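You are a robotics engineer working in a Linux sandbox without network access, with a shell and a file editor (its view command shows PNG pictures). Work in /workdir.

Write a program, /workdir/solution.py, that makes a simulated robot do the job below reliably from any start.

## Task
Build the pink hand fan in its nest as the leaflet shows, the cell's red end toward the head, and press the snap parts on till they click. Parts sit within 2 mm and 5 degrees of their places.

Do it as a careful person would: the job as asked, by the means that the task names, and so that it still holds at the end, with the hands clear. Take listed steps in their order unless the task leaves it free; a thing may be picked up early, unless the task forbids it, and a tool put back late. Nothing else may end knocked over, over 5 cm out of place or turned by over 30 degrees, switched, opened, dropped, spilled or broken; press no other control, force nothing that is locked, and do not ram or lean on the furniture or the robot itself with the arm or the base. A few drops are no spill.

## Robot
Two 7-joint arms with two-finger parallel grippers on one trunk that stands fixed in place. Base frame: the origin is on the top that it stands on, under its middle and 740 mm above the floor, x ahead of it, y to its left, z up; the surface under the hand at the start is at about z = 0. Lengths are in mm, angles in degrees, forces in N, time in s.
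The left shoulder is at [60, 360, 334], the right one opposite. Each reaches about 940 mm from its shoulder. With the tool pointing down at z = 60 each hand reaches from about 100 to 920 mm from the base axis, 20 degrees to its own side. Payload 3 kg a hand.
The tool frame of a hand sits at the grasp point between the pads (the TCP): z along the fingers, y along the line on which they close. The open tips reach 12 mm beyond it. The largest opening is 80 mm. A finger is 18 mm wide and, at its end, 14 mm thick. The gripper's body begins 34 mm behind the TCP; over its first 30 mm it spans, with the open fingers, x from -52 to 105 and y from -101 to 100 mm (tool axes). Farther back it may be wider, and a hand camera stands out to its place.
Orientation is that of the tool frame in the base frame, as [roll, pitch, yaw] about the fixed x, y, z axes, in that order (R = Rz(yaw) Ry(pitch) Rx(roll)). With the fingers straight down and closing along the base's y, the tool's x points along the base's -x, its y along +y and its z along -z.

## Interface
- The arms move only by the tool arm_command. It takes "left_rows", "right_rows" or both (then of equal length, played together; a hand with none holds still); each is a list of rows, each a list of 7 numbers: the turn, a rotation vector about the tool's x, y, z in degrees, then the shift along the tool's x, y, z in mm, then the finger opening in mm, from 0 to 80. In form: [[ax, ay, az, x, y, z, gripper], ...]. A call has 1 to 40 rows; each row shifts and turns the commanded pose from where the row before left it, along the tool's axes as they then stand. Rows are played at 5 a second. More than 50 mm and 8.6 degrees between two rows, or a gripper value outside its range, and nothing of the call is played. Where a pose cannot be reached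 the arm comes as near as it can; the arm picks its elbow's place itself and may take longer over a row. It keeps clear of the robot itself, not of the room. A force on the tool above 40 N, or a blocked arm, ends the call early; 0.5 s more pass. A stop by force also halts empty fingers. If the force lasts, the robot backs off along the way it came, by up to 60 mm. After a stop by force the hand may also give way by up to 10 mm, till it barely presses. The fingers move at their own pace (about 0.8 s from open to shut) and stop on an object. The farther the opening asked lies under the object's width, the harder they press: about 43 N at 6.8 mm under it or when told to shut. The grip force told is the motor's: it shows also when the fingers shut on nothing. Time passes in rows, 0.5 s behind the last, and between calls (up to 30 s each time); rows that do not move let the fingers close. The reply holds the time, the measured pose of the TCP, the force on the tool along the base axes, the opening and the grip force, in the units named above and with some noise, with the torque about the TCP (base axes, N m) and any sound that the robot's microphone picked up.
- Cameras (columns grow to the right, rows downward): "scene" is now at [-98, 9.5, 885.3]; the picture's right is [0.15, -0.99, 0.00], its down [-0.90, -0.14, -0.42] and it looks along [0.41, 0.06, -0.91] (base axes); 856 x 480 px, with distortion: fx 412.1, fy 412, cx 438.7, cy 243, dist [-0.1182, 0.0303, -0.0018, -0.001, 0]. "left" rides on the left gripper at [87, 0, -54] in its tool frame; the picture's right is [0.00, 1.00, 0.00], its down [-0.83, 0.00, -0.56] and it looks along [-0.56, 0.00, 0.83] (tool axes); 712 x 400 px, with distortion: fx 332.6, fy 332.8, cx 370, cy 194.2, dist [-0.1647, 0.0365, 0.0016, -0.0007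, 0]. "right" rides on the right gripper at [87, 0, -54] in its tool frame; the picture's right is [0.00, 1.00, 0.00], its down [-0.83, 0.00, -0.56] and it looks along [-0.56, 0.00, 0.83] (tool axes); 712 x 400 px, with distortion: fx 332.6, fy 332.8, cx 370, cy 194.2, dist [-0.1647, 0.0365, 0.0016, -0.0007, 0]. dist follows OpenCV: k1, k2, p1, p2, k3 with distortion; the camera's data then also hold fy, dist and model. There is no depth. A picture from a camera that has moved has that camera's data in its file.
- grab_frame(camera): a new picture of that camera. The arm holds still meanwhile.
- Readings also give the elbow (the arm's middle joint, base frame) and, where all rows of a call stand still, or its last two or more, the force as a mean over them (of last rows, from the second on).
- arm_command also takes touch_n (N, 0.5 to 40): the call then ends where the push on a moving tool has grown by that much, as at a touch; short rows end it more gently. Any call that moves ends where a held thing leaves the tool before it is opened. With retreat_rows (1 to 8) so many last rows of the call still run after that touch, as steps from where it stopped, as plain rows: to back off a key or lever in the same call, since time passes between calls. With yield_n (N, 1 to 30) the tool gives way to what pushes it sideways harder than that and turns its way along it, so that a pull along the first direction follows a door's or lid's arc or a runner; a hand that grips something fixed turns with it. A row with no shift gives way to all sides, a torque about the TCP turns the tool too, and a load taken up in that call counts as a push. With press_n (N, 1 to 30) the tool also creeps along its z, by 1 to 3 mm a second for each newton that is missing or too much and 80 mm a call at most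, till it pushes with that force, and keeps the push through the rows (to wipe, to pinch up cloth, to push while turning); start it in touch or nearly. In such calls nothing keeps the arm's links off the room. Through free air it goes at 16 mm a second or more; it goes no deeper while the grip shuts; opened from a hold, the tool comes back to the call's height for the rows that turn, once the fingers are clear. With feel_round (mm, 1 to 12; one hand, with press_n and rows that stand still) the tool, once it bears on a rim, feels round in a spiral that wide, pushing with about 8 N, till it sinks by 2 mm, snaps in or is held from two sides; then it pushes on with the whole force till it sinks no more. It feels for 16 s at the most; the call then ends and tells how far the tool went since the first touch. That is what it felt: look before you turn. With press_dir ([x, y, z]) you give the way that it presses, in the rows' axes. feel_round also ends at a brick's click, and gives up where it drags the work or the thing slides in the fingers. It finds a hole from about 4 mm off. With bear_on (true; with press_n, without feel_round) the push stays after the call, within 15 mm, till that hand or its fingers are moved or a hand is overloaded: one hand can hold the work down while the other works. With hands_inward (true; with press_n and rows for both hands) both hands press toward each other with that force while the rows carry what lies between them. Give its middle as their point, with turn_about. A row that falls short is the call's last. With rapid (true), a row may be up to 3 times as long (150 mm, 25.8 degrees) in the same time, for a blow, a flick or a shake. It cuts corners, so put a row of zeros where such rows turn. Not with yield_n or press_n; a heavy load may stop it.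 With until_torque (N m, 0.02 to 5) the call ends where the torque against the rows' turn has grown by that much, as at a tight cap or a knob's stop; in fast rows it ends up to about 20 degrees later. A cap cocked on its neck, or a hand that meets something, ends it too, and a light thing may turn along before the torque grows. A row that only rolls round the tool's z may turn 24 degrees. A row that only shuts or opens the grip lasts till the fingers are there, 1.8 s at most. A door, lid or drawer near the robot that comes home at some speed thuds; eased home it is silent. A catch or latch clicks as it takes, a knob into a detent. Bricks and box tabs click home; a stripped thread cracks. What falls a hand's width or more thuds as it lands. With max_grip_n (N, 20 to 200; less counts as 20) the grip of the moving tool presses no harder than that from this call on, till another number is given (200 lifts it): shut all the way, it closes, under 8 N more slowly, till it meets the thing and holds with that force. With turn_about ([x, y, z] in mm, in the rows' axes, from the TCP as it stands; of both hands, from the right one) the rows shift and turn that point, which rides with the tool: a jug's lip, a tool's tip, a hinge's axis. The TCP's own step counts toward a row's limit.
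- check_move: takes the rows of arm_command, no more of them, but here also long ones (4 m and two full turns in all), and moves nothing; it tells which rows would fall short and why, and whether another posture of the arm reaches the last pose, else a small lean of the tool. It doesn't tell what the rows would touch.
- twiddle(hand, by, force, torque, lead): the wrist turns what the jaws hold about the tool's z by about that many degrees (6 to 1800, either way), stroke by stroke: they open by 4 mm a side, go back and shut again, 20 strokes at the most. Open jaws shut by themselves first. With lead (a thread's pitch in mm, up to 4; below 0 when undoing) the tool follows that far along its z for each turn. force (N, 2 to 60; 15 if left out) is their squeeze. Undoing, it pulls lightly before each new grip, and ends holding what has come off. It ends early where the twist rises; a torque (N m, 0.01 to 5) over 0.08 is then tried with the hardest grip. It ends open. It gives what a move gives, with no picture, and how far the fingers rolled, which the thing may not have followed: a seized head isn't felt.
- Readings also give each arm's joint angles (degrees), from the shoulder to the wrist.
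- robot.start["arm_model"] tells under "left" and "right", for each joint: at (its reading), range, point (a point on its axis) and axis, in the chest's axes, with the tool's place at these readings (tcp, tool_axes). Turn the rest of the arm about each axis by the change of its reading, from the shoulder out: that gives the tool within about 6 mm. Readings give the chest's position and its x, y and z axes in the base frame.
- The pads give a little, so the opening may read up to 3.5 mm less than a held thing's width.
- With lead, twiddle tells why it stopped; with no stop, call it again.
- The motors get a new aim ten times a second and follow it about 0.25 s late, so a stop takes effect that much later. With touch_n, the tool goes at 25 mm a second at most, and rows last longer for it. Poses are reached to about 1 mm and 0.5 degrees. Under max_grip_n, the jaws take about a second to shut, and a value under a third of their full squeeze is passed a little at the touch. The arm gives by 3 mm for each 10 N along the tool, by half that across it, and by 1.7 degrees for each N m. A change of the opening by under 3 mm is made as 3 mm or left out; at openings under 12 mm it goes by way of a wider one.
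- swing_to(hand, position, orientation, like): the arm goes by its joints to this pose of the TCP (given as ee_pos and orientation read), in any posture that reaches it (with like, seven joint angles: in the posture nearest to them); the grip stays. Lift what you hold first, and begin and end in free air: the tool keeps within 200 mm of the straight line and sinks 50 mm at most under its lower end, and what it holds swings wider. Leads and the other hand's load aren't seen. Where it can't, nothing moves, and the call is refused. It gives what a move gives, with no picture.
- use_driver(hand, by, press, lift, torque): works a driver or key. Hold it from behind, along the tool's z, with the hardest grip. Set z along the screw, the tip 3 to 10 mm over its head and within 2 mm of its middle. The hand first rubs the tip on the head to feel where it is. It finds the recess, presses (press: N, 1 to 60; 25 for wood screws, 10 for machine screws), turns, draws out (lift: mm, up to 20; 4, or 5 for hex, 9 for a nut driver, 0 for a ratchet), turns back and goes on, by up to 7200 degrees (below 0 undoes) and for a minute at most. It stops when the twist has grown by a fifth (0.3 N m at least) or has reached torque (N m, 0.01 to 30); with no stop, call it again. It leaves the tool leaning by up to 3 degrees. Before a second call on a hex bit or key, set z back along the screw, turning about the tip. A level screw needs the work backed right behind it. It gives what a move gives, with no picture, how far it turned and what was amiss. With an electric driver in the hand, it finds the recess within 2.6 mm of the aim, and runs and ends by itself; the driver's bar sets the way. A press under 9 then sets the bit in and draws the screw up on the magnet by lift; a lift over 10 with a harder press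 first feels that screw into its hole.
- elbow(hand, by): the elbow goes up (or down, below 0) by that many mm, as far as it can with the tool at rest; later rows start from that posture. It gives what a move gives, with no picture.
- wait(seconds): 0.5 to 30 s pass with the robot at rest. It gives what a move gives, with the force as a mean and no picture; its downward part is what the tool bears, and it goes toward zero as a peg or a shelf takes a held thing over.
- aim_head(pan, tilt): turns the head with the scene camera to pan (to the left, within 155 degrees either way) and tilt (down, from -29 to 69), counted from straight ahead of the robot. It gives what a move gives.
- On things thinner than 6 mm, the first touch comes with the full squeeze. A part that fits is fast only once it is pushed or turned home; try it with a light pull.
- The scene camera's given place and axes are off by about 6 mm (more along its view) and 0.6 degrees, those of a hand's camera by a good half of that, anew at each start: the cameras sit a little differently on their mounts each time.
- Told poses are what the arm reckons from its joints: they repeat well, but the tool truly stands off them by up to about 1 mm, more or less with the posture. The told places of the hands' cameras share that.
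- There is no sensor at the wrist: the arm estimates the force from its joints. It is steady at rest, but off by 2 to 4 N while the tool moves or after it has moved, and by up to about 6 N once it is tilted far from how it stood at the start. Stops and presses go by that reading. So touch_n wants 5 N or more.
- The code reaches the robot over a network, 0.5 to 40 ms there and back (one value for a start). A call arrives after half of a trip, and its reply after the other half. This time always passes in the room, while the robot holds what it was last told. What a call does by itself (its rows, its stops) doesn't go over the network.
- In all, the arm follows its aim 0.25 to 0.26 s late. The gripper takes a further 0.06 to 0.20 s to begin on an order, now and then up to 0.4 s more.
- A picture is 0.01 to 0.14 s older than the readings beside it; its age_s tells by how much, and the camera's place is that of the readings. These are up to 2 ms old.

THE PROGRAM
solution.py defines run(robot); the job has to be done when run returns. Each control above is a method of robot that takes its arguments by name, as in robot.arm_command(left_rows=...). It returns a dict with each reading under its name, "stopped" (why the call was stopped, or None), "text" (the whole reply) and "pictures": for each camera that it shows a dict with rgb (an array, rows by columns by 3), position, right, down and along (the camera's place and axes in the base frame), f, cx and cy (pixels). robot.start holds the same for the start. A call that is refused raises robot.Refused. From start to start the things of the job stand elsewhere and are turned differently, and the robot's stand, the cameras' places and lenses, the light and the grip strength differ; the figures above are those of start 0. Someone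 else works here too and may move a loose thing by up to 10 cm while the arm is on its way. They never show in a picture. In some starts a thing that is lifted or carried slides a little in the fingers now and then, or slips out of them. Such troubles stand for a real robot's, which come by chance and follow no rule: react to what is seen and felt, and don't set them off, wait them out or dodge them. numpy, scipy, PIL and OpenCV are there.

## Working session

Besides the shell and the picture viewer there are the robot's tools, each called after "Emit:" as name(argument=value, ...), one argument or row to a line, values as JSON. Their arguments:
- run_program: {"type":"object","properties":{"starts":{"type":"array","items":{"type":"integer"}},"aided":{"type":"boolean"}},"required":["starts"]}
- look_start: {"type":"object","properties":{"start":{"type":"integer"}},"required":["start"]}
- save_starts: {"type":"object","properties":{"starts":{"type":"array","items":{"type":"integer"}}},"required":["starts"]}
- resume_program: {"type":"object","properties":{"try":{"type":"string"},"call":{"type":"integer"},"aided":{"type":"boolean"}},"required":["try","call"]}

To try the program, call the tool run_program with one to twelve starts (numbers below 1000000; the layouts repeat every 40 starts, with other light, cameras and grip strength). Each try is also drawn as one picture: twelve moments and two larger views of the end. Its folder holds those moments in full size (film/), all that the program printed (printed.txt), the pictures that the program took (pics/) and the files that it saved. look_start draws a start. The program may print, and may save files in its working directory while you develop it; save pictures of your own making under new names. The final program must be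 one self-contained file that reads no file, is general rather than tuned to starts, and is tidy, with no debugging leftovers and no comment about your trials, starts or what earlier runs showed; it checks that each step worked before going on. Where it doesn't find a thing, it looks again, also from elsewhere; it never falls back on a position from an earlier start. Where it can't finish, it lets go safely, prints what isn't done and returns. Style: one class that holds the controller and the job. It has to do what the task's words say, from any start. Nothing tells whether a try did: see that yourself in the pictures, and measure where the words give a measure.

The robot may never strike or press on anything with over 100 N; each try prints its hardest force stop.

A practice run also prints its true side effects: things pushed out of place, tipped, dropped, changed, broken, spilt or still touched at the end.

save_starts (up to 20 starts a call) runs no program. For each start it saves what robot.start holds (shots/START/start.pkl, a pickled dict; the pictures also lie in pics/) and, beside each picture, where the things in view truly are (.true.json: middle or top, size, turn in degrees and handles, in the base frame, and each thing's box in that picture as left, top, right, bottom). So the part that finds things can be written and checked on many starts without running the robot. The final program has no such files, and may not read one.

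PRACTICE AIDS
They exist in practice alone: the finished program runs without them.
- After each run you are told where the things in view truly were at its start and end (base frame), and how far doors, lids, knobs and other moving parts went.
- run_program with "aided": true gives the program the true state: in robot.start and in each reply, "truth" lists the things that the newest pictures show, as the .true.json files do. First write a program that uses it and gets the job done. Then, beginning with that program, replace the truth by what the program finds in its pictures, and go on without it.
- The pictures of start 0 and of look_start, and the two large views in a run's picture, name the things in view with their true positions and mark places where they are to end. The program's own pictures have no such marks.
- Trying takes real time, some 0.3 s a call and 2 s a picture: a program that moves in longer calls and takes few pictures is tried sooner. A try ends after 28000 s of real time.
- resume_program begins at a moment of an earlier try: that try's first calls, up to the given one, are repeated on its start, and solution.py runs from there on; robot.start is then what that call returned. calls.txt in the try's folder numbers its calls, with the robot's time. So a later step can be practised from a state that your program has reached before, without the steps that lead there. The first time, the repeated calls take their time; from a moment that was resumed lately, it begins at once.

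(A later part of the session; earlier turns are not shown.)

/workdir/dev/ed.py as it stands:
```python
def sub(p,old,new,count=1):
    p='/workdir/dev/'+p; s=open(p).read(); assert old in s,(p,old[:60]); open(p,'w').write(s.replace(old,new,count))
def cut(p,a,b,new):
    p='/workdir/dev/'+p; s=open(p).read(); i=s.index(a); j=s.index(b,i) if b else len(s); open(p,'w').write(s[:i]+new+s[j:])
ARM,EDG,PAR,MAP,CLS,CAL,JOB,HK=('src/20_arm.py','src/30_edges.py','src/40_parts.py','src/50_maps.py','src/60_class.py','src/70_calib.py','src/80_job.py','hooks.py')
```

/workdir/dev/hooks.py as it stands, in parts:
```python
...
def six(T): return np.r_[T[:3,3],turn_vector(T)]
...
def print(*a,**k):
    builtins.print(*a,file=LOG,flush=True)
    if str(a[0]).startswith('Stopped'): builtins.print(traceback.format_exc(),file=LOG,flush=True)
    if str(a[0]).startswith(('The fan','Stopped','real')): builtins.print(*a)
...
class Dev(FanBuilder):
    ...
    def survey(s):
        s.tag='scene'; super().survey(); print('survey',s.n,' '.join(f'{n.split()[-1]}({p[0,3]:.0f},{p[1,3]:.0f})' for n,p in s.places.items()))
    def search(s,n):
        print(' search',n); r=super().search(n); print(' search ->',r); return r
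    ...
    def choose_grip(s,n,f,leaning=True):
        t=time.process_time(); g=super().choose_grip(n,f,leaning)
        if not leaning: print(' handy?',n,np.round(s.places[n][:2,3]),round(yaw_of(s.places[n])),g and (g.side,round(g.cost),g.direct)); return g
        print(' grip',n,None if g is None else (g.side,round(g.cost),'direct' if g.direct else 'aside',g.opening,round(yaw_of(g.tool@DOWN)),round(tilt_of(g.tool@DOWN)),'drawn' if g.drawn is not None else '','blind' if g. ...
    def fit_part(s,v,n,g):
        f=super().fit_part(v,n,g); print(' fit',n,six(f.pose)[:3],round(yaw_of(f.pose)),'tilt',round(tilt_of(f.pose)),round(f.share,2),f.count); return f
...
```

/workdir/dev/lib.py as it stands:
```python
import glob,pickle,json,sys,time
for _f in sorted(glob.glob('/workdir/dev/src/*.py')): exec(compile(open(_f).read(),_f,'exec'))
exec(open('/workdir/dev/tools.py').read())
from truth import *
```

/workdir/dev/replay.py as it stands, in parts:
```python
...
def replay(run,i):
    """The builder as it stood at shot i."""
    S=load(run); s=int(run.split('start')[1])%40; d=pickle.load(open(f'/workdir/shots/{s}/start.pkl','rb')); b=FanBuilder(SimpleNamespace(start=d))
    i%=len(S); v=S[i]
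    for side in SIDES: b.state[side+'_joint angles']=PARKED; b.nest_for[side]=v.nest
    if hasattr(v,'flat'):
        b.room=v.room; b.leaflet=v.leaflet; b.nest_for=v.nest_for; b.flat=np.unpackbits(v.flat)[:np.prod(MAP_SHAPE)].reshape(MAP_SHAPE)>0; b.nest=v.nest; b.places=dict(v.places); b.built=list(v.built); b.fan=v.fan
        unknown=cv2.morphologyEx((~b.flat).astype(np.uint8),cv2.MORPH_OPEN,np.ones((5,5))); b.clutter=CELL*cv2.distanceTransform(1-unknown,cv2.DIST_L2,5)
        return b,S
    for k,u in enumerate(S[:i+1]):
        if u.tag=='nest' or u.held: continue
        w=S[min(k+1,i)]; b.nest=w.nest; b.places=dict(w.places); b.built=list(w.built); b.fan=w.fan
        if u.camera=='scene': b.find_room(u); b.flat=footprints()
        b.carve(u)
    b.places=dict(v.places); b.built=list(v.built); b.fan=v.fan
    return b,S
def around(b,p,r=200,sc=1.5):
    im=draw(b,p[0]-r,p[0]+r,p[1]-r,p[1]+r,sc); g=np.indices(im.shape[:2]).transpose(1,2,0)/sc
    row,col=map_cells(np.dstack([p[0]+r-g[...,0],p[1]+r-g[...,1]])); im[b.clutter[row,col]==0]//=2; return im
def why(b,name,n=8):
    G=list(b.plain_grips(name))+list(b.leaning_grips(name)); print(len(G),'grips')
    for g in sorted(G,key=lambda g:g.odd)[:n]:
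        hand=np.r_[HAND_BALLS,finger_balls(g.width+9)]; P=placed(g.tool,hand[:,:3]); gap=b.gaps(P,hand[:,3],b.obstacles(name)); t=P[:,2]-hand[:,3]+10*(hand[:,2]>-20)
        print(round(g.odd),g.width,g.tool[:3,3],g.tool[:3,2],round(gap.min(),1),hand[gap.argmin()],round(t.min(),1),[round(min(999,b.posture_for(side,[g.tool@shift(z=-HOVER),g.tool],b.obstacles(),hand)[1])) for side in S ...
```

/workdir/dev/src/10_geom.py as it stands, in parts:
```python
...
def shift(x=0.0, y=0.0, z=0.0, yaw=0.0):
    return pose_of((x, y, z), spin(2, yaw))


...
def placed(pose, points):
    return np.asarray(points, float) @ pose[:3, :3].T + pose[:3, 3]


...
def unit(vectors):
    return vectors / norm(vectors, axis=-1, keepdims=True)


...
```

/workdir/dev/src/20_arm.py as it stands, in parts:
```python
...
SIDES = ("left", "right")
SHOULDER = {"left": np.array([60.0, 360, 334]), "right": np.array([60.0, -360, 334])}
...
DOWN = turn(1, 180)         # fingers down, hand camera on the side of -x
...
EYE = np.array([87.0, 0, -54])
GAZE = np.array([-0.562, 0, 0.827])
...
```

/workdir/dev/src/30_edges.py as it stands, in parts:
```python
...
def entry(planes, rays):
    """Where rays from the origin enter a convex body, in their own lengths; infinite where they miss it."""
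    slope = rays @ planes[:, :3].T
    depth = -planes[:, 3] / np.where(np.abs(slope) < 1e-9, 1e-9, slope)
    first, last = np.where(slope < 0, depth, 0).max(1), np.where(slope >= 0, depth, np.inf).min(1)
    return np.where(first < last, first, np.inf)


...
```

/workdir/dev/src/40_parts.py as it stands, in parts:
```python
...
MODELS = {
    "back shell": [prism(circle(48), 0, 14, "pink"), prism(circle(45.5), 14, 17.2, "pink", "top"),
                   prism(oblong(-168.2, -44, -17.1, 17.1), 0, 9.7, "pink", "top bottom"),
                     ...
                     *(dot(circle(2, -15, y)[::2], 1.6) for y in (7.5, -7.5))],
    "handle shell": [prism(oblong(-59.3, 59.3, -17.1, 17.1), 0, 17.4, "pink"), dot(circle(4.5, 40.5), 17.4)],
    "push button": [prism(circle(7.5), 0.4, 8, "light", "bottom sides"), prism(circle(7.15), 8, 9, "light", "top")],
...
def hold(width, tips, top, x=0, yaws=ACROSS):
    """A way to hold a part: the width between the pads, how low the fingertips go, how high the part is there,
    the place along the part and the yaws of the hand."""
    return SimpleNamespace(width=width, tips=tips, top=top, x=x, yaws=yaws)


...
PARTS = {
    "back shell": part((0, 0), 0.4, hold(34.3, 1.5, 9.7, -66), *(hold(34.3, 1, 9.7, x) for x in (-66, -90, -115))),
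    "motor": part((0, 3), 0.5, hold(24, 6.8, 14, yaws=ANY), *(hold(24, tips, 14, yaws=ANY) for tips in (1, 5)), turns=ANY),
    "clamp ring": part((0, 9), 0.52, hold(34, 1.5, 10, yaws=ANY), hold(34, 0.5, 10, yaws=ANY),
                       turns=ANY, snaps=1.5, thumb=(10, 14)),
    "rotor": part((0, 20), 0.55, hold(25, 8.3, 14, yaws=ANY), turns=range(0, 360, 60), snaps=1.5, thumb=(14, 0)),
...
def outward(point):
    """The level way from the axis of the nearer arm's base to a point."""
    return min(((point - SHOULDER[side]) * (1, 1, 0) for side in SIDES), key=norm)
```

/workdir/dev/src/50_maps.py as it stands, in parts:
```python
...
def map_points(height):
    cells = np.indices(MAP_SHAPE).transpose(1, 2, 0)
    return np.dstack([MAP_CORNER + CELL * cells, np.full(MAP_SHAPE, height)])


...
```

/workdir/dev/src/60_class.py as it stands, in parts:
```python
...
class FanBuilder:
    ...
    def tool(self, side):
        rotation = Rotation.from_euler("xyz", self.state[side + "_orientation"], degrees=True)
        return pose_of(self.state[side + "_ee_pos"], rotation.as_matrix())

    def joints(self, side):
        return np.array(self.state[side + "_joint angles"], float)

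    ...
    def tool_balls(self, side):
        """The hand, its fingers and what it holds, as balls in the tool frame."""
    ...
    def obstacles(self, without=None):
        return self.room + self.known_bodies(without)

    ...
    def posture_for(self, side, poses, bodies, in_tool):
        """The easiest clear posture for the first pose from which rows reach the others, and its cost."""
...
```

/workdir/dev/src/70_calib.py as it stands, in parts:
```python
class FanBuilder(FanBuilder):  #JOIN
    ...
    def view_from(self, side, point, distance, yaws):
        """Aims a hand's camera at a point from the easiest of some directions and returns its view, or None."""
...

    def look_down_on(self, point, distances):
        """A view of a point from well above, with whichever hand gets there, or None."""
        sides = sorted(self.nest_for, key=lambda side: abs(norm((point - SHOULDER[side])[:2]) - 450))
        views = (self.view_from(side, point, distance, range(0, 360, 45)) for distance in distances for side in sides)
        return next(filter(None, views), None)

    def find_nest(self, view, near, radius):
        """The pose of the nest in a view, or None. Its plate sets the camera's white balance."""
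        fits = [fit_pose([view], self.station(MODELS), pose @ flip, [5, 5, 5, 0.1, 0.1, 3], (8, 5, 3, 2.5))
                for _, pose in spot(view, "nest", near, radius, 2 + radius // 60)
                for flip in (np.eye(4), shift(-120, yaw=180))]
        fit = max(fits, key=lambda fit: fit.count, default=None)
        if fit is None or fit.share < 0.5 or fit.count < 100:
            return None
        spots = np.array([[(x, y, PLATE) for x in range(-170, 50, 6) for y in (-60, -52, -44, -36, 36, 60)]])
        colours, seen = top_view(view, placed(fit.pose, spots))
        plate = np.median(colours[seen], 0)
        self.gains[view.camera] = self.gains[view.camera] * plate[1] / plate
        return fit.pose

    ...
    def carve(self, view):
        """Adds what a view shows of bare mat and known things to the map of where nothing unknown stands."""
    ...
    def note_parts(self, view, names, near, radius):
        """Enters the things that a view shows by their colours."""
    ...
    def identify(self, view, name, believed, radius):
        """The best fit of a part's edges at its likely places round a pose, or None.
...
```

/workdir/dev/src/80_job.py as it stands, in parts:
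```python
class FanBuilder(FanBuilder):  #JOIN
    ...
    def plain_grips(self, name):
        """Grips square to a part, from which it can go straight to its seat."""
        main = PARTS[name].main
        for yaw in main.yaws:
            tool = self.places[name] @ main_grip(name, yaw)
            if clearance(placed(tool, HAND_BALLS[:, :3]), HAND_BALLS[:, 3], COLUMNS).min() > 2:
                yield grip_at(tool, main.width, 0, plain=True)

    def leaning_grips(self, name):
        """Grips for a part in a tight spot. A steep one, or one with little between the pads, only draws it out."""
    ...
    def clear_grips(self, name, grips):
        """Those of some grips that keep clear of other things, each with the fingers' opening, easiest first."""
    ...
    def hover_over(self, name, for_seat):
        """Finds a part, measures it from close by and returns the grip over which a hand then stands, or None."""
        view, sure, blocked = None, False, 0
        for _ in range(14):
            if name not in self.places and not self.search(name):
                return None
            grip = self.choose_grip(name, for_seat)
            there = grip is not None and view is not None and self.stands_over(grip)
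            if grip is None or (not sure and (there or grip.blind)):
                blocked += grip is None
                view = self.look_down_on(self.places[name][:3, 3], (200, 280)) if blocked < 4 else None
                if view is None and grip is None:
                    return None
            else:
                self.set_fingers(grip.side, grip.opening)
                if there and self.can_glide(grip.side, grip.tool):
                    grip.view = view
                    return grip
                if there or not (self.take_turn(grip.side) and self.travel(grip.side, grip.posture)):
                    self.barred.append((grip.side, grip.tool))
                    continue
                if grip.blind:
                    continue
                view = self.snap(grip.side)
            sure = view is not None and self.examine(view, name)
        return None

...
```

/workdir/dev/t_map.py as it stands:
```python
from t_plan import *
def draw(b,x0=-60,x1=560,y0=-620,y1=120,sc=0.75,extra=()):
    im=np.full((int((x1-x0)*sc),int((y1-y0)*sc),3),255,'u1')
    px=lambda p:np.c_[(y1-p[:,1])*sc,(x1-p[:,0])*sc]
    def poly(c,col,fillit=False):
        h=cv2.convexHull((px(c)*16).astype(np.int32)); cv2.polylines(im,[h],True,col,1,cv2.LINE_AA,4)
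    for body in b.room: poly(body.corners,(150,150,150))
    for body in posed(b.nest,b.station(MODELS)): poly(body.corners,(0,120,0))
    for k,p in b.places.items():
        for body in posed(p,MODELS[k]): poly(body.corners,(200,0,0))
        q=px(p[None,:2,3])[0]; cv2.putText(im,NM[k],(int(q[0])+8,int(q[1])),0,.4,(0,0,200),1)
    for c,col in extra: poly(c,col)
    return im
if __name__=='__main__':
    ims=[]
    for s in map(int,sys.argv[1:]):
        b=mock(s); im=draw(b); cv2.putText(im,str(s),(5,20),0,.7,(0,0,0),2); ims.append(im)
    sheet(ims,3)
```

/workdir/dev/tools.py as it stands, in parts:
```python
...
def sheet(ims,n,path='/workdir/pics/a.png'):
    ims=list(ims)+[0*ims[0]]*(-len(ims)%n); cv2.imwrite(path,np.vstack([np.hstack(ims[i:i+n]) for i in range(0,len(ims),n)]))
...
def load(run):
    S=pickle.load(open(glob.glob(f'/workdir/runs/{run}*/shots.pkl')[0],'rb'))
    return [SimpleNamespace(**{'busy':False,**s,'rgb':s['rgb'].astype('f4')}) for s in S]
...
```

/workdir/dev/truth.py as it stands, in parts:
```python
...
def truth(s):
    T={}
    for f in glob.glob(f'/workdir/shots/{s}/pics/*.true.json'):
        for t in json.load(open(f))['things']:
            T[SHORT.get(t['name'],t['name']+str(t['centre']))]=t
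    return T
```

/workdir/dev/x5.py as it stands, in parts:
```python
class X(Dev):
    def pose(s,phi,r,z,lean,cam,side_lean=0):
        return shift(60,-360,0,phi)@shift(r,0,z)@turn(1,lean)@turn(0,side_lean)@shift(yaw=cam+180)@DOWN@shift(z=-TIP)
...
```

View /workdir/pics/a.png

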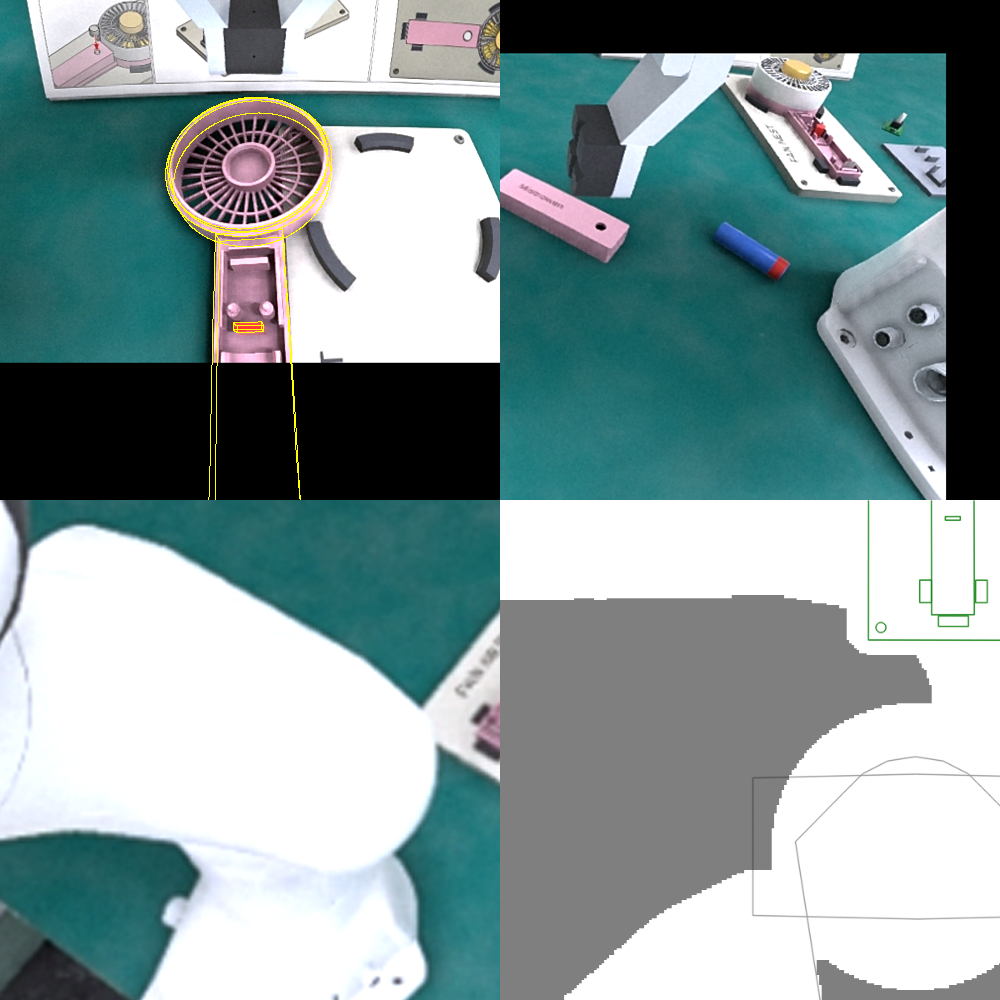

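```bash
cd /workdir/dev; cat > t_tmp.py <<'E'
from replay import *
b,S=replay('041_start1021',-1)
v=S[-1]
for s in SIDES: b.state[s+'_joint angles']=v.joints[s]
b.note_parts(v,['cell','handle shell'],np.array([137,492,0.]),260); b.carve(v)
print({k:six(p) for k,p in b.places.items()})
n='cell'
why(b,n,12)
print(len(b.clear_grips(n,b.plain_grips(n))),len(b.clear_grips(n,b.leaning_grips(n))))
g=b.choose_grip(n,True); print(g and (g.side,g.cost,g.posture))
for g in b.clear_grips(n,b.leaning_grips(n))[:20]: print(round(g.cost),g.tool[:3,3],g.tool[:3,2],g.tool[:3,0],[b.posture_for(side,[g.hover,g.tool],b.obstacles(),g.hand)[1] for side in SIDES])
P=b.places[n][:3,3]
for side in SIDES:
  for d in (200,280):
    print(side,d,[round(min(999,b.posture_for(side,[shift(*P,yaw)@DOWN@shift(*-(EYE+d*GAZE))],b.obstacles(),b.tool_balls(side))[1])) for yaw in range(0,360,45)])
sheet([cv2.resize(around(b,P),(500,500))],1)
E
python t_tmp.py; grep -l "137. 49\|137, 49" ../runs/*/log.txt; ls ../runs | grep -E "start(21|61|101|141|181|221|261)$"
```

```text
{'cell rest': array([289.22, 165.46,   0.03,   0.  ,   0.  ,   0.  ]), 'push button': array([135.22,  69.46,   0.03,   0.  ,   0.  ,   0.  ]), 'switch board': array([391.22, 155.46,   0.03,   0.  ,   0.  , -46.67]), 'cell': array([ 137.,  492.,    0.,   -0.,   -0., -135.]), 'handle shell': array([177., 658.,   0.,   0.,   0.,  50.])}
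220 grips
12 18 [145.49 500.49  13.7 ] [-0. -0. -1.] -11.6 [   0.    0. -245.   52.] 11.5 [999, 999]
12 18 [145.49 500.49  18.7 ] [-0. -0. -1.] -13.3 [   0.    0. -245.   52.] 16.5 [999, 999]
23 18 [153.26 508.26  13.7 ] [-0. -0. -1.] -5.3 [ 89.   0. -68.  17.] 11.5 [999, 999]
23 18 [153.26 508.26  18.7 ] [-0. -0. -1.] -3.4 [   0.    0. -245.   52.] 16.5 [999, 999]
36 18 [138.79 493.79  15.1 ] [-0.15 -0.15 -0.98] -17.0 [ 89.   0. -68.  17.] 11.9 [203, 999]
36 18 [138.79 493.79  20.1 ] [-0.15 -0.15 -0.98] -17.0 [ 89.   0. -68.  17.] 16.9 [208, 999]
48 18 [147.28 502.28  15.1 ] [-0.15 -0.15 -0.98] -17.0 [ 89.   0. -68.  17.] 11.9 [209, 999]
48 18 [147.28 502.28  20.1 ] [-0.15 -0.15 -0.98] -17.0 [ 89.   0. -68.  17.] 16.9 [215, 999]
59 18 [155.06 510.06  15.1 ] [-0.15 -0.15 -0.98] -17.0 [ 89.   0. -68.  17.] 11.9 [215, 999]
59 18 [155.06 510.06  20.1 ] [-0.15 -0.15 -0.98] -17.0 [ 89.   0. -68.  17.] 16.9 [220, 999]
62 18 [146.98 498.99  18.55] [-0.12  0.12 -0.98] -2.0 [ 93.5  12.  -50.5   2. ] 12.2 [254, 999]
62 18 [143.99 501.98  18.55] [ 0.12 -0.12 -0.98] -2.0 [ 93.5 -12.  -50.5   2. ] 12.2 [999, 999]
0 0
None
left 200 [999, 999, 999, 999, 999, 999, 999, 999]
left 280 [999, 999, 999, 999, 999, 999, 999, 999]
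right 200 [999, 999, 999, 999, 999, 999, 999, 999]
right 280 [999, 999, 999, 999, 999, 999, 999, 999]
015_start21
018_start21
025_start101
027_start141
```

View /workdir/pics/a.png

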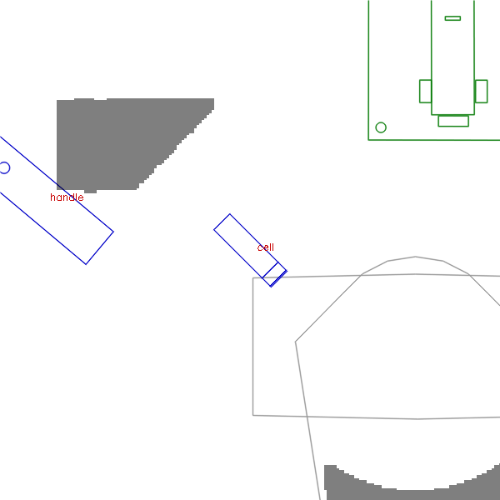

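```bash
cd /workdir/dev; cat src/50_maps.py; sed -n 1,124p src/20_arm.py
```

```text
# ---------------------------------------------------------------- maps of the table

CELL = 2.0                              # side of a map cell
MAP_CORNER = np.array([-160.0, -800.0])
MAP_SHAPE = (500, 940)                  # cells along x and along y
CLUTTER = 70.0                          # how tall anything is taken to be that is neither bare mat nor a known thing
# Colours under light in which the nest's plate is 200, 200, 200.
PALETTE = {"mat": [(30, 92, 94), (18, 55, 56)], "green": [(36, 85, 48)], "pink": [(205, 155, 183), (140, 96, 118)],
           "yellow": [(220, 190, 60)], "gold": [(225, 188, 110)], "brass": [(135, 120, 90)], "white": [(205, 208, 218)],
           "grey": [(118, 124, 136)], "black": [(52, 60, 65), (24, 27, 29)], "blue": [(55, 95, 190)], "red": [(200, 55, 55)]}


def map_cells(points):
    cells = np.clip(((points[..., :2] - MAP_CORNER) / CELL).round().astype(int), 0, np.array(MAP_SHAPE) - 1)
    return cells[..., 0], cells[..., 1]


def map_points(height):
    cells = np.indices(MAP_SHAPE).transpose(1, 2, 0)
    return np.dstack([MAP_CORNER + CELL * cells, np.full(MAP_SHAPE, height)])


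def footprints():
    """The map cells at the arms' bases."""
    return np.min([norm((map_points(0) - SHOULDER[side])[..., :2], axis=-1) for side in SIDES], 0) < 115


def fill(canvas, corners, value):
    """Paints the convex hull of some corners, given as columns and rows."""
    hull = cv2.convexHull((np.asarray(corners) * 16).round().astype(np.int32))
    cv2.fillConvexPoly(canvas, hull, value, cv2.LINE_8, 4)


def top_view(view, points):
    """The colours that a view shows at some points, and which of them it sees."""
    free = np.ones(view.rgb.shape[:2], np.uint8)
    for body in view.covers:
        fill(free, project(view, body.corners), 0)
    points = placed(inv(view.pose), points)
    seen = in_sight(view, points, 1)
    pixels = project(view, np.where(seen[..., None], points, (0, 0, 1))).astype(np.float32)
    return cv2.remap(view.rgb, pixels, None, cv2.INTER_LINEAR), seen & (cv2.remap(free, pixels, None, 0) > 0)


def is_mat(colours):
    red, green, blue = np.moveaxis(colours, -1, 0)
    return (red < 0.68 * green) & (blue > 0.66 * green) & (blue < 1.2 * green)


def colour_shares(colours):
    """For each colour of the palette, how well each pixel goes with it."""
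    def features(rgb):
        red, green, blue = np.moveaxis(np.log(np.asarray(rgb, np.float32) + 10), -1, 0)
        return np.stack([red - green, blue - green, 0.35 * green], -1)

    pixels = features(colours)
    likes = [sum(np.exp(-((pixels - shade) ** 2).sum(-1) / 0.03) for shade in features(shades)) + 1e-12
             for shades in PALETTE.values()]
    return dict(zip(PALETTE, likes / np.sum(likes, 0)))


def stencils(look, pose, camera, half):
    """Masks, by colour, of a thing as a camera sees it against the table, and a mask of its surroundings."""
    labels, names = np.zeros((4 * half + 2, 4 * half + 2), np.uint8), [None]
    for colours, corners in look:
        points = placed(pose, corners)
        points = camera + (points - camera) * ((camera[2] - pose[2, 3]) / (camera[2] - points[:, 2:]))
        names += [colours] * (colours not in names)
        fill(labels, (points - pose[:3, 3])[:, 1::-1] * 2 / CELL + 2 * half + 0.5, names.index(colours))
    away = cv2.distanceTransform((labels == 0).astype(np.uint8), cv2.DIST_L2, 3) * CELL / 2
    masks = [(name, labels == i) for i, name in enumerate(names) if name] + [(None, (away > 3) & (away < 10))]
    return [(name, cv2.resize(mask.astype(np.float32), None, fx=0.5, fy=0.5, interpolation=cv2.INTER_AREA))
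            for name, mask in masks if mask.any()]


def match(view, look, near, radius, yaws, count=1):
    """The best scores and poses for a thing's colours within a square round a point; none in a grazing view."""
    reach = max(norm(corners[:, :2], axis=1).max() + 1.5 * corners[:, 2].max() for _, corners in look)
    half, span = int((1.15 * reach + 12) / CELL), int(radius / CELL)
    offsets = CELL * (np.indices((2 * (span + half) + 1,) * 2).transpose(1, 2, 0) - span - half)
    colours, seen = top_view(view, near + np.dstack([offsets, 0 * offsets[..., 0]]))
    shares = colour_shares(colours)
    maps = {name: sum(shares[colour] for colour in name.split()) for name, _ in look if name}
    main = next(iter(maps))
    other = (0.4 if {"grey", "black"} & set(main.split()) else 0.85) * (1 - maps[main])
    maps[None] = np.maximum(shares["mat"] + 0.7 * shares["green"], other)
    maps = {name: np.where(seen, values, 0.25).astype(np.float32) for name, values in maps.items()}
    scores = []
    for yaw in yaws:
        masks = stencils(look, shift(*near, yaw), view.pose[:3, 3], half)
        if len(masks) < 2:
            return []
        agree = [cv2.matchTemplate(maps[name], mask / mask.sum(), cv2.TM_CCORR) for name, mask in masks]
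        weights = [mask.sum() ** 0.3 for _, mask in masks[:-1]]
        scores.append(np.exp(np.average(np.log(np.maximum(agree[:-1], 0.02)), 0, weights)) * agree[-1])
    best, found = np.max(scores, 0), []
    for _ in range(count):
        row, column = np.unravel_index(best.argmax(), best.shape)
        yaw = yaws[np.argmax([score[row, column] for score in scores])]
        found.append((best[row, column], shift(*near + CELL * np.array([row - span, column - span, 0]), yaw)))
        cv2.circle(best, (int(column), int(row)), int(max(20, 0.6 * reach) / CELL), 0, -1)
    return found


def spot(view, name, near, radius, count=3):
    """Likely places of a thing in a view, best first, each as a score and a pose."""
    period, step = TURNS.get(name, (1, 1))
    found = []
    for _, pose in match(view, LOOKS[name], np.asarray(near, float), radius, np.arange(0, period, step), count):
        yaws = yaw_of(pose) + (step * np.arange(-2, 3) / 3 if period > 1 else np.zeros(1))
        found += match(view, LOOKS[name], pose[:3, 3], 16, yaws)
    return sorted(found, key=lambda item: -item[0])


def silhouette(camera, bodies, margin):
    """The map cells that some bodies hide from a camera's place, with a margin round them."""
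    hidden = np.zeros(MAP_SHAPE, np.uint8)
    for body in bodies:
        shadow = camera + (body.corners - camera) * (camera[2] / np.maximum(camera[2] - body.corners[:, 2:], 20))
        fill(hidden, (np.r_[shadow, body.corners][:, :2] - MAP_CORNER)[:, ::-1] / CELL, 1)
    return cv2.dilate(hidden, cv2.getStructuringElement(cv2.MORPH_ELLIPSE, (2 * int(margin / CELL) + 1,) * 2)) > 0



# ---------------------------------------------------------------- the arms

SIDES = ("left", "right")
SHOULDER = {"left": np.array([60.0, 360, 334]), "right": np.array([60.0, -360, 334])}
SENSE = {"left": np.array([-1.0, 1, -1, 1, -1, 1, -1]), "right": np.ones(7)}
LINKS = np.array([[0, 0, 0], [0, 0, 0], [82.5, 0, 316], [-82.5, 0, 384], [0, 0, 0], [-88, 0, 0], [0, 0, 207]])
LOWEST = np.array([-164.0, -99, -164, 6, -164, -33, -209])
HIGHEST = np.array([164.0, 99, 164, 174, 164, 179, 119])
PARKED = np.array([0.0, -35, 0, 100, 0, 115, 0])
DOWN = turn(1, 180)         # fingers down, hand camera on the side of -x
TIP = 12.2                  # from the TCP to the fingertips
EYE = np.array([87.0, 0, -54])
GAZE = np.array([-0.562, 0, 0.827])


def link_frames(side, joints):
    """Origin and axes of the seven links and of the tool, for an array of postures."""
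    joints = np.asarray(joints, float) * SENSE[side]
    origin, axes, frames = SHOULDER[side] + 0 * joints[..., :3], np.eye(3), []
    for i, link in enumerate(LINKS):
        axes = axes @ spin(2 - i % 2, joints[..., i])
        frames.append((origin, axes))
        origin = origin + axes @ link
    return frames + [(origin, axes)]


def tool_at(side, joints):
    return pose_of(*link_frames(side, joints)[7])


def postures(side, pose, margin=4.0):
    """All postures that reach a pose, found in closed form for a row of angles of the last joint."""
    q7 = np.arange(LOWEST[6], HIGHEST[6], 2.0) * SENSE[side][6]
    hand = pose[:3, :3] @ spin(2, -q7)
    wrist = pose[:3, 3] - LINKS[6, 2] * pose[:3, 2] - LINKS[5, 0] * hand[:, :, 0]
    back = np.einsum("nji,nj->ni", hand, SHOULDER[side] - wrist)
    upper, lower = norm(LINKS[2]), norm(LINKS[3])
    crook = np.arcsin(LINKS[2, 0] / upper) - np.arcsin(LINKS[3, 0] / lower)
    found = []
    with np.errstate(invalid="ignore"):
        q4 = np.degrees(np.arccos(((back ** 2).sum(1) - upper ** 2 - lower ** 2) / (2 * upper * lower)) + crook)
        span = -(spin(1, -q4) @ LINKS[2] + LINKS[3])
        roll = np.degrees(np.arcsin(-back[:, 1] / span[:, 0]))
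    for q5 in (roll, wrapped(180 - roll)):
        q6 = np.arctan2(span[:, 0] * np.cos(np.radians(q5)), span[:, 2]) - np.arctan2(back[:, 0], back[:, 2])
        q6 = wrapped(np.degrees(q6) - 90) + 90
        arm = hand @ spin(1, -q6) @ spin(2, -q5) @ spin(1, -q4)
        for sign in (1, -1):
            q1 = np.arctan2(sign * arm[:, 1, 2], sign * arm[:, 0, 2])
            q2 = sign * np.arccos(np.clip(arm[:, 2, 2], -1, 1))
            q3 = np.arctan2(sign * arm[:, 2, 1], -sign * arm[:, 2, 0])
            found.append(np.c_[np.degrees(np.c_[q1, q2, q3]), q4, q5, q6, q7] * SENSE[side])
    found = np.concatenate(found)
    return found[((found > LOWEST + margin) & (found < HIGHEST - margin)).all(1)]


def strain(joints):
    """How awkward postures are: near a limit, with the elbow swung aside or with the wrist turned over."""
    room = np.minimum(joints - LOWEST, HIGHEST - joints)
    swivel = np.abs(joints[..., 2]) * (0.3 + np.abs(joints[..., 1]) / 60)
    return 4 * np.clip(12 - room, 0, None).sum(-1) + swivel + 0.5 * np.abs(joints[..., 4])


def balls(xs, ys, zs, radius):
    return np.array([[x, y, z, radius] for x in xs for y in ys for z in zs], float)


def finger_balls(opening):
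    """The fingers as balls (x, y, z, radius) in the tool frame."""
    half = opening / 2
    one = np.r_[balls((-6, 0, 6), (half + 3, half + 11), (TIP - 3, 0), 3), balls((-4, 4), (half + 17,), (-14,), 7),
                balls((-4, 4), (half + 30,), (-30,), 9)]
    return np.r_[one, one * (1, -1, 1, 1)]


# The gripper's body, the block at its back, the hand camera on its stalk, and the wrist.
HAND_BALLS = np.r_[balls((-9, 9), np.linspace(-92, 92, 11), (-45,), 11), balls((0,), np.linspace(-74, 74, 7), (-72,), 31),
                   balls((0,), (-84, 84), (-112,), 20), balls((-50.5,), (-16.5, 16.5), (-46.5, -79.5), 2),
                   balls((-35,), (0,), (-63,), 17), balls((93.5,), (-12, 12), (-50.5,), 2), balls((107,), (-12, 12), (-68,), 2),
                   balls((89,), (0,), (-68,), 17), balls((58,), (0,), (-80,), 14),
                   balls((0,), (0,), (-125, -165, -205, -245), 52)]


def arm_balls(side, joints, in_tool):
    """The arm from the elbow on, and the given balls of the tool frame, for an array of postures."""
    frames = link_frames(side, joints)
    elbow, wrist, (tcp, axes) = frames[3][0], frames[5][0], frames[7]
    across = 45 * frames[4][1][..., 1]
    links = [elbow + share * (wrist - elbow) for share in np.linspace(0, 1, 7)] + [wrist + across, wrist - across]
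    centres = np.concatenate([np.stack(links, -2), tcp[..., None, :] + in_tool[:, :3] @ axes.swapaxes(-1, -2)], -2)
    return centres, np.r_[85, np.full(8, 65), in_tool[:, 3]]


def clearance(centres, radii, bodies):
    """The gap from each ball to the nearest of some convex bodies, up to 40 mm."""
    gap = np.full(centres.shape[:-1], 40.0)
    reach = np.broadcast_to(radii, gap.shape)
    for body in bodies:
        near = centres[..., 2] - reach < body.corners[:, 2].max() + 40
        distance = (centres[near] @ body.planes[:, :3].T + body.planes[:, 3]).max(1)
        gap[near] = np.minimum(gap[near], distance - reach[near])
    return gap


def way_stations(side, start, goal):
    """Postures through which an arm may go from one to another: raised ones on the way, and drawn-in ones."""
    stations, ends = [], [tool_at(side, start)[:3, 3], tool_at(side, goal)[:3, 3]]
    for share in (0, 0.25, 0.5, 0.75, 1):
        between = start + share * (goal - start)
        for rise in (0, 40, 100, 220):
            position = ends[0] + share * (ends[1] - ends[0]) + (0, 0, rise)
            found = postures(side, pose_of(position, tool_at(side, between)[:3, :3]))
            if len(found):
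                stations.append(found[np.abs(found - between).sum(1).argmin()])
    shapes = [PARKED, PARKED + (0, 0, 0, 25, 0, -35, 0)]
    for radius, height in ((330, 130), (360, 240), (400, 380), (520, 150), (520, 380)):
        found = postures(side, shift(*SHOULDER[side][:2]) @ shift(radius, 0, height) @ DOWN)
        shapes.append(found[strain(found).argmin()])
    for shape in shapes:
        for q1 in (start[0] + start[2], goal[0] + goal[2], (start[0] + start[2] + goal[0] + goal[2]) / 2, 0):
            stations += [np.r_[np.clip(q1, -150, 150), shape[1:6], q7] for q7 in (start[6], goal[6])]
    return np.array(stations)
```

```bash
cd /workdir/dev; cat > /tmp/e.py <<'E'
from ed import *
sub(PAR,'''hold(34.3, 1.5, 9.7, -66), *(hold(34.3, 1, 9.7, x) for x in (-66, -90, -115))),''',
'''hold(34.3, 1.5, 9.7, -66),
                       *(hold(34.3, tips, 9.7, x) for tips in (1, 5.5) for x in (-66, -90, -115))),''')
cut(CAL,'    def look_down_on(','    def find_nest(','''    def look_down_on(self, point, distances):
        """A view of a point from well above, with whichever hand gets there, or None."""
        sides = sorted(self.nest_for, key=lambda side: abs(norm((point - SHOULDER[side])[:2]) - 450))
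        ways = product((point, point + 80 * unit(outward(point))), distances, sides)
        return next(filter(None, (self.view_from(side, aim, far, range(0, 360, 45)) for aim, far, side in ways)), None)

''')
cut(CAL,'    def search(','    def fit_part(','''    def unseen_round(self, point, radius):
        """The places of the table near a point that no view has shown to be bare."""
        hidden = map_points(0)[self.clutter == 0]
        return hidden[norm(hidden - point, axis=1) < radius]

    def scan(self, point):
        """Enters the parts and the bare mat that a hand's camera sees round a point. Returns its view, or None."""
        view = self.look_down_on(point, (300, 220))
        if view:
            self.note_parts(view, [name for name in PARTS if name not in [*self.places, *self.built]], point, 260)
            self.carve(view)
        return view

    def search(self, name):
        """Looks for a part that is not on the list: with the scene camera, then from above with the hands."""
        self.survey()
        missed = [place for other, place in self.misled if other == name]
        first = missed[:2] + [placed(self.nest, (-60, 0, 0))] * (name in self.slipped)
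        spots = [placed(self.nest, (x, y, 0)) for x in (-330, -130, 60, 230) for y in (-380, -150, 150, 380)
                 if x < 100 or abs(y) > 200]
        while name not in self.places and spots:
            point = first.pop(0) if first else spots.pop(np.argmax([len(self.unseen_round(at, 130)) for at in spots]))
            view = self.scan(point)
            fit = self.identify(view, name, shift(*point), 200) if view and name not in self.places else None
            if fit and fit.share > 0.7 and all(norm(place - fit.pose[:3, 3]) > 25 for place in missed):
                self.places[name] = fit.pose
                self.carve(view)
        if name not in self.places and missed:
            self.misled = [entry for entry in self.misled if entry[0] != name]
            self.survey()
        return name in self.places

''')
sub(JOB,'''                view = self.look_down_on(self.places[name][:3, 3], (200, 280)) if blocked < 4 else None
                if view is None and grip is None:
                    return None
''','''                if blocked > 3:
                    return None
                unseen = self.unseen_round(self.places[name][:3, 3], 190)
                if grip is None and blocked > 1 and len(unseen):
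                    self.scan(unseen[norm(unseen - np.median(unseen, 0), axis=1).argmin()])
                view = self.look_down_on(self.places[name][:3, 3], (200, 280))
''')
E
./ee; cat > t_tmp.py <<'E'
from replay import *
b,S=replay('041_start1022',-1)
g=b.choose_grip('back shell',True); print(g and (g.side,g.cost,g.posture,g.tool[:3,3],g.tool[:3,2]))
b,S=replay('041_start1021',-1)
v=S[-1]
for s in SIDES: b.state[s+'_joint angles']=v.joints[s]
b.note_parts(v,['cell','handle shell'],np.array([137,492,0.]),260); b.carve(v)
P=b.places['cell'][:3,3]
U=b.unseen_round(P,190); Q=U[norm(U-np.median(U,0),axis=1).argmin()]; print(len(U),Q)
for A in (P+80*unit(outward(P)),Q):
 for side in SIDES:
  for d in (200,280):
    print(side,d,[round(min(999,b.posture_for(side,[shift(*A,yaw)@DOWN@shift(*-(EYE+d*GAZE))],b.obstacles(),b.tool_balls(side))[1])) for yaw in range(0,360,45)])
E
python t_tmp.py; python t_stem.py 041
```

```text
('left', np.float64(553.1931468355533), array([ 37.65,   7.76,   1.6 , 158.54,  -0.91,  13.7 ,  41.  ]), array([356.02, 116.22,  25.41]), array([ 0.,  0., -1.]))
1820 [228. 596.   0.]
left 200 [217, 999, 187, 186, 190, 196, 202, 207]
left 280 [999, 999, 999, 999, 255, 999, 999, 999]
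right 200 [999, 999, 999, 999, 999, 999, 999, 999]
right 280 [999, 999, 999, 999, 999, 999, 999, 999]
left 200 [208, 188, 182, 188, 151, 207, 142, 186]
left 280 [999, 999, 999, 209, 126, 27, 59, 999]
right 200 [999, 999, 999, 999, 999, 999, 999, 999]
right 280 [999, 999, 999, 999, 999, 999, 999, 999]
['1000', '1002', '1003', '1006', '1009', '1010', '1018', '1020', '1023', '1036']
stem x [ 0.1 -0.   0.1 -0.2 -0.2 -0.1  1.4 -0.1 -0.3  0.2] y [ 0.2 -0.3 -0.3  0.2 -1.4 -0.1  0.6  0.1  0.3 -0.3]
button x [ 0.3 -0.2  0.2  0.4  0.1  0.2  1.4  0.2  0.1  0.3] y [ 0.  -0.6  0.2 -0.3 -0.1  0.1  0.7 -0.7  0.1  0.3]
```

```bash
cd /workdir/dev; ./tl 041 1018 "===== switch" 40; cat t_stem.py
```

```text
===== switch board 341 497.1
 grip switch board ('left', 159, 'direct', 27, -44, 0, '', '', '', [70, 59, 0, 67, 0, 54, 27]) 0.2
 fit switch board [ 313.38 -358.69   -0.  ] -43 tilt 0 0.98 81
 grip switch board ('left', 101, 'direct', 27, -43, 0, '', '', '', [71, 59, 0, 67, 0, 55, 27]) 0.2
 gripped [ 0.04 -0.    0.05  0.34] ('TRUE', [4.9, 0.4, 5.8], 0, 0)
 take True 357 10.8 36.5
 slide True [0. 0. 0.] [0.85 0.85 0.85 0.85] ('TRUE', [4.8, 0.6, 5.9], 0, 0)
 fan [ 0.06 -0.19  0.13 -0.07] [0.24 0.85 0.16]
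 lower 0.1 [[-0.5, -0.2, -0.1], [0.7, -0.3, 0.1], [0.7, -0.5, 3.1]] [1.8 1.3 4.7] 365
 press False 0.1/10 0.1/12 0.1/14 0.1/16 0.1/5 [ 0.44 -0.27]
 insert True ([341.0, -70.0, 34.0], [24.0, 44.0], -90.0, 0)
===== handle shell 372 536.0
 grip handle shell ('left', 45, 'direct', 49, 100, 0, '', '', '', [78, 21, 1, 138, 0, 21, -181]) 0.2
 fit handle shell [ 155.17 -123.2     0.01] -80 tilt 0 0.88 79
 grip handle shell ('left', 71, 'direct', 49, -80, 0, '', '', '', [78, 21, 1, 138, -1, 21, -1]) 0.2
 fit handle shell [ 155.28 -123.39    0.01] -80 tilt 0 0.89 80
 grip handle shell ('left', 18, 'direct', 49, -80, 0, '', '', '', [78, 21, 1, 138, -1, 21, -1]) 0.1
 gripped [ 0.16  0.04 -0.09  0.06] ('TRUE', [-0.1, 0.4, 7.4], 0, 0)
 take True 390 33.4 35.6
 slide True [-0.  0.  0.] [0.73 0.73 0.73 0.73] ('TRUE', [-0.2, 0.6, 7.6], 0, 0)
 fan [ 0.05 -0.14  0.06 -0.05] [ 0.58 -0.02  0.16]
 lower 1.2 [[0.4, 0.2, -0.1], [0.1, -0.2, -0.1], [0.1, -0.3, 4.2]] [ 1.1 -0.1  1.1] 399
 lower 1.6 [[0.3, -0.2, 0.4], [0.1, 0.2, -0.6], [0.0, -0.3, 2.6]] [-0.2  0.2  0.2] 407
 press True 1.5/2 1.5/4 1.4/7 1.2/12 1.2/14 1.1/16 1.2/18 0.1/20 0.3/5 [-0.17 -0.06]
 insert True ([305.0, -70.0, 29.0], [20.0, 38.0], -90.0, 0)
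===== push button 417 592.5
 grip push button ('right', 84, 'direct', 30, 0, 0, '', '', '', [-6, 7, 0, 164, 0, 9, -5]) 0.7
 fit push button [ 409.58 -391.88    0.  ] 0 tilt 0 1.0 48
 grip push button ('right', 28, 'direct', 30, 0, 0, '', '', '', [-6, 7, 0, 164, 0, 9, -5]) 0.4
 gripped [ 0.03  0.05 -0.1   0.  ] ('TRUE', [-0.3, 0.5, 9.3], 0, 34)
 take True 432 14.0 36.1
 slide True [-0. -0. -0.] [0.65 0.65 0.66 0.66] ('TRUE', [-0.2, 0.6, 9.2], 0, 34)
 fan [ 0.23 -0.32  0.22 -0.05] [ 0.34 -0.16  0.  ]
  HEARD snap 440
 lower -0.1 [[-0.1, 0.3, -0.2], [-0.4, 0.3, -0.4], [0.5, 0.5, 2.9]] [-0.1  0.7 -0.4] 440
 press True -0.3/2 -0.1/0 [0.13 0.5 ]
 insert True ([346.0, -70.0, 43.0], [38.0, 47.0], 124.0, 1)
The fan is built.
real 686 cpu 97
"""t_stem.py RUNS: offset of the switch's stem (after the cover) and of the button (at the end) from their places"""
from lib import *
import re,multiprocessing as mp
STEM=[prism(circle(3),29.5,32.8,'light','top sides')]
def one(f):
    log=open(f.replace('shots.pkl','log.txt')).read()
    if 'The fan is built' not in log: return
    S=[SimpleNamespace(**s) for s in pickle.load(open(f,'rb'))]; out=[]
    for tag,model in (('over push button',posed(shift(-68),STEM)),('final',posed(PARTS['push button'].seat,MODELS['push button']))):
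        L=[s for s in S if s.tag==tag]
        if not L: out.append(np.zeros(2)); continue
        v=L[-1]; v.rgb=v.rgb.astype('f4'); b=FanBuilder.__new__(FanBuilder); b.built=v.built; b.nest_for=v.nest_for; b.fan=v.fan
        if v.held: v.covers=v.covers+posed(inv(v.mount)@v.held['pose'],MODELS[v.held['name']])
        p=b.fit_fan(v)
        cov=fit_pose([v],posed(PARTS['handle shell'].seat,MODELS['handle shell'][:1]),p,[1,1,.02,.01,.01,.5],(4,2.5,2.5))
        st=fit_pose([v],model,cov.pose,[2,2,.02,.01,.01,.01],(6,4,2.5,2.5)); out.append((inv(cov.pose)@st.pose)[:2,3])
    return f.split('/')[3][9:],*out
if __name__=='__main__':
    F=sorted(sum((glob.glob(f'/workdir/runs/{r}_start*/shots.pkl') for r in sys.argv[1:]),[]))
    R=[r for r in mp.Pool(2).map(one,F,1) if r]; np.set_printoptions(precision=1)
    print([r[0] for r in R])
    for k,n in ((1,'stem'),(2,'button')): print(n,'x',np.array([r[k][0] for r in R]),'y',np.array([r[k][1] for r in R]))
```

```bash
cd /workdir; ls runs/041_start1018/pics | wc -l; ls runs/041_start1018/pics | tail -30 | tr '\n' ' '; cd dev; cat > t_tmp.py <<'E'
from replay import *
for run in ('041_start1018','041_start1009'):
  S=load(run); ims=[]
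  for v in S[-9:]:
    print(v.tag,v.time,[(k,v.truth[k]['centre'],v.truth[k]['yaw'],v.truth[k]['tilt'],v.truth[k]['foot_top_z']) for k in ('back shell','switch board')])
E
python t_tmp.py
```

```text
114
353_right.json 353_right.png 375_right.json 375_right.png 383_right.json 383_right.png 389_right.json 389_right.png 410_left.json 410_left.png 418_left.json 418_left.png 424_left.json 424_left.png 441_left.json 441_left.png 447_left.json 447_left.png 455_left.json 455_left.png 461_left.json 461_left.png 492_right.json 492_right.png 501_right.json 501_right.png 506_right.json 506_right.png 518_right.json 518_right.png over switch board 522.5 [('back shell', [353.0, -69.0, 20.0], -90.0, 0, [10.0, 30.0]), ('switch board', [341.0, -69.0, 84.0], -90.0, 0, [74.0, 94.0])]
hover handle shell 544.6 [('back shell', [353.0, -70.0, 20.0], -90.0, 0, [10.0, 30.0]), ('switch board', [341.0, -70.0, 34.0], -90.0, 0, [24.0, 44.0])]
hover handle shell 552.7 [('back shell', [353.0, -70.0, 20.0], -90.0, 0, [10.0, 30.0]), ('switch board', [341.0, -70.0, 34.0], -90.0, 0, [24.0, 44.0])]
gripped handle shell 560.5 [('back shell', [353.0, -70.0, 20.0], -90.0, 0, [10.0, 30.0]), ('switch board', [341.0, -70.0, 34.0], -90.0, 0, [24.0, 44.0])]
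over handle shell 566.9 [('back shell', [353.0, -70.0, 20.0], -90.0, 0, [10.0, 30.0]), ('switch board', [341.0, -70.0, 34.0], -90.0, 0, [24.0, 44.0])]
hover push button 602.2 [('back shell', [354.0, -70.0, 20.0], -90.0, 0, [10.0, 30.0]), ('switch board', [343.0, -70.0, 34.0], -88.0, 1, [23.0, 44.0])]
gripped push button 610.4 [('back shell', [354.0, -70.0, 20.0], -90.0, 0, [10.0, 30.0]), ('switch board', [343.0, -70.0, 34.0], -88.0, 1, [23.0, 44.0])]
over push button 615.6 [('back shell', [354.0, -70.0, 20.0], -90.0, 0, [10.0, 30.0]), ('switch board', [343.0, -70.0, 34.0], -88.0, 1, [23.0, 44.0])]
final 627.8 [('back shell', [353.0, -71.0, 20.0], -90.0, 0, [10.0, 30.0]), ('switch board', [342.0, -70.0, 34.0], -89.0, 1, [23.0, 44.0])]
hover handle shell 429.9 [('back shell', [354.0, 30.0, 20.0], -90.0, 0, [10.0, 30.0]), ('switch board', [341.0, 29.0, 34.0], -90.0, 0, [24.0, 44.0])]
hover handle shell 440.9 [('back shell', [354.0, 30.0, 20.0], -90.0, 0, [10.0, 30.0]), ('switch board', [341.0, 29.0, 34.0], -90.0, 0, [24.0, 44.0])]
gripped handle shell 448.7 [('back shell', [354.0, 30.0, 20.0], -90.0, 0, [10.0, 30.0]), ('switch board', [341.0, 29.0, 34.0], -90.0, 0, [24.0, 44.0])]
over handle shell 460.0 [('back shell', [354.0, 30.0, 20.0], -90.0, 0, [10.0, 30.0]), ('switch board', [341.0, 29.0, 34.0], -90.0, 0, [24.0, 44.0])]
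over handle shell 469.4 [('back shell', [354.0, 30.0, 20.0], -90.0, 0, [10.0, 30.0]), ('switch board', [341.0, 29.0, 34.0], -90.0, 0, [24.0, 44.0])]
hover push button 503.9 [('back shell', [354.0, 30.0, 20.0], -90.0, 0, [10.0, 30.0]), ('switch board', [342.0, 29.0, 34.0], -93.0, 0, [24.0, 44.0])]
gripped push button 511.4 [('back shell', [354.0, 30.0, 20.0], -90.0, 0, [10.0, 30.0]), ('switch board', [342.0, 29.0, 34.0], -93.0, 0, [24.0, 44.0])]
over push button 515.9 [('back shell', [354.0, 30.0, 20.0], -90.0, 0, [10.0, 30.0]), ('switch board', [342.0, 29.0, 34.0], -93.0, 0, [24.0, 44.0])]
final 527.9 [('back shell', [354.0, 30.0, 20.0], -90.0, 0, [10.0, 30.0]), ('switch board', [342.0, 30.0, 34.0], -91.0, 0, [24.0, 44.0])]
```

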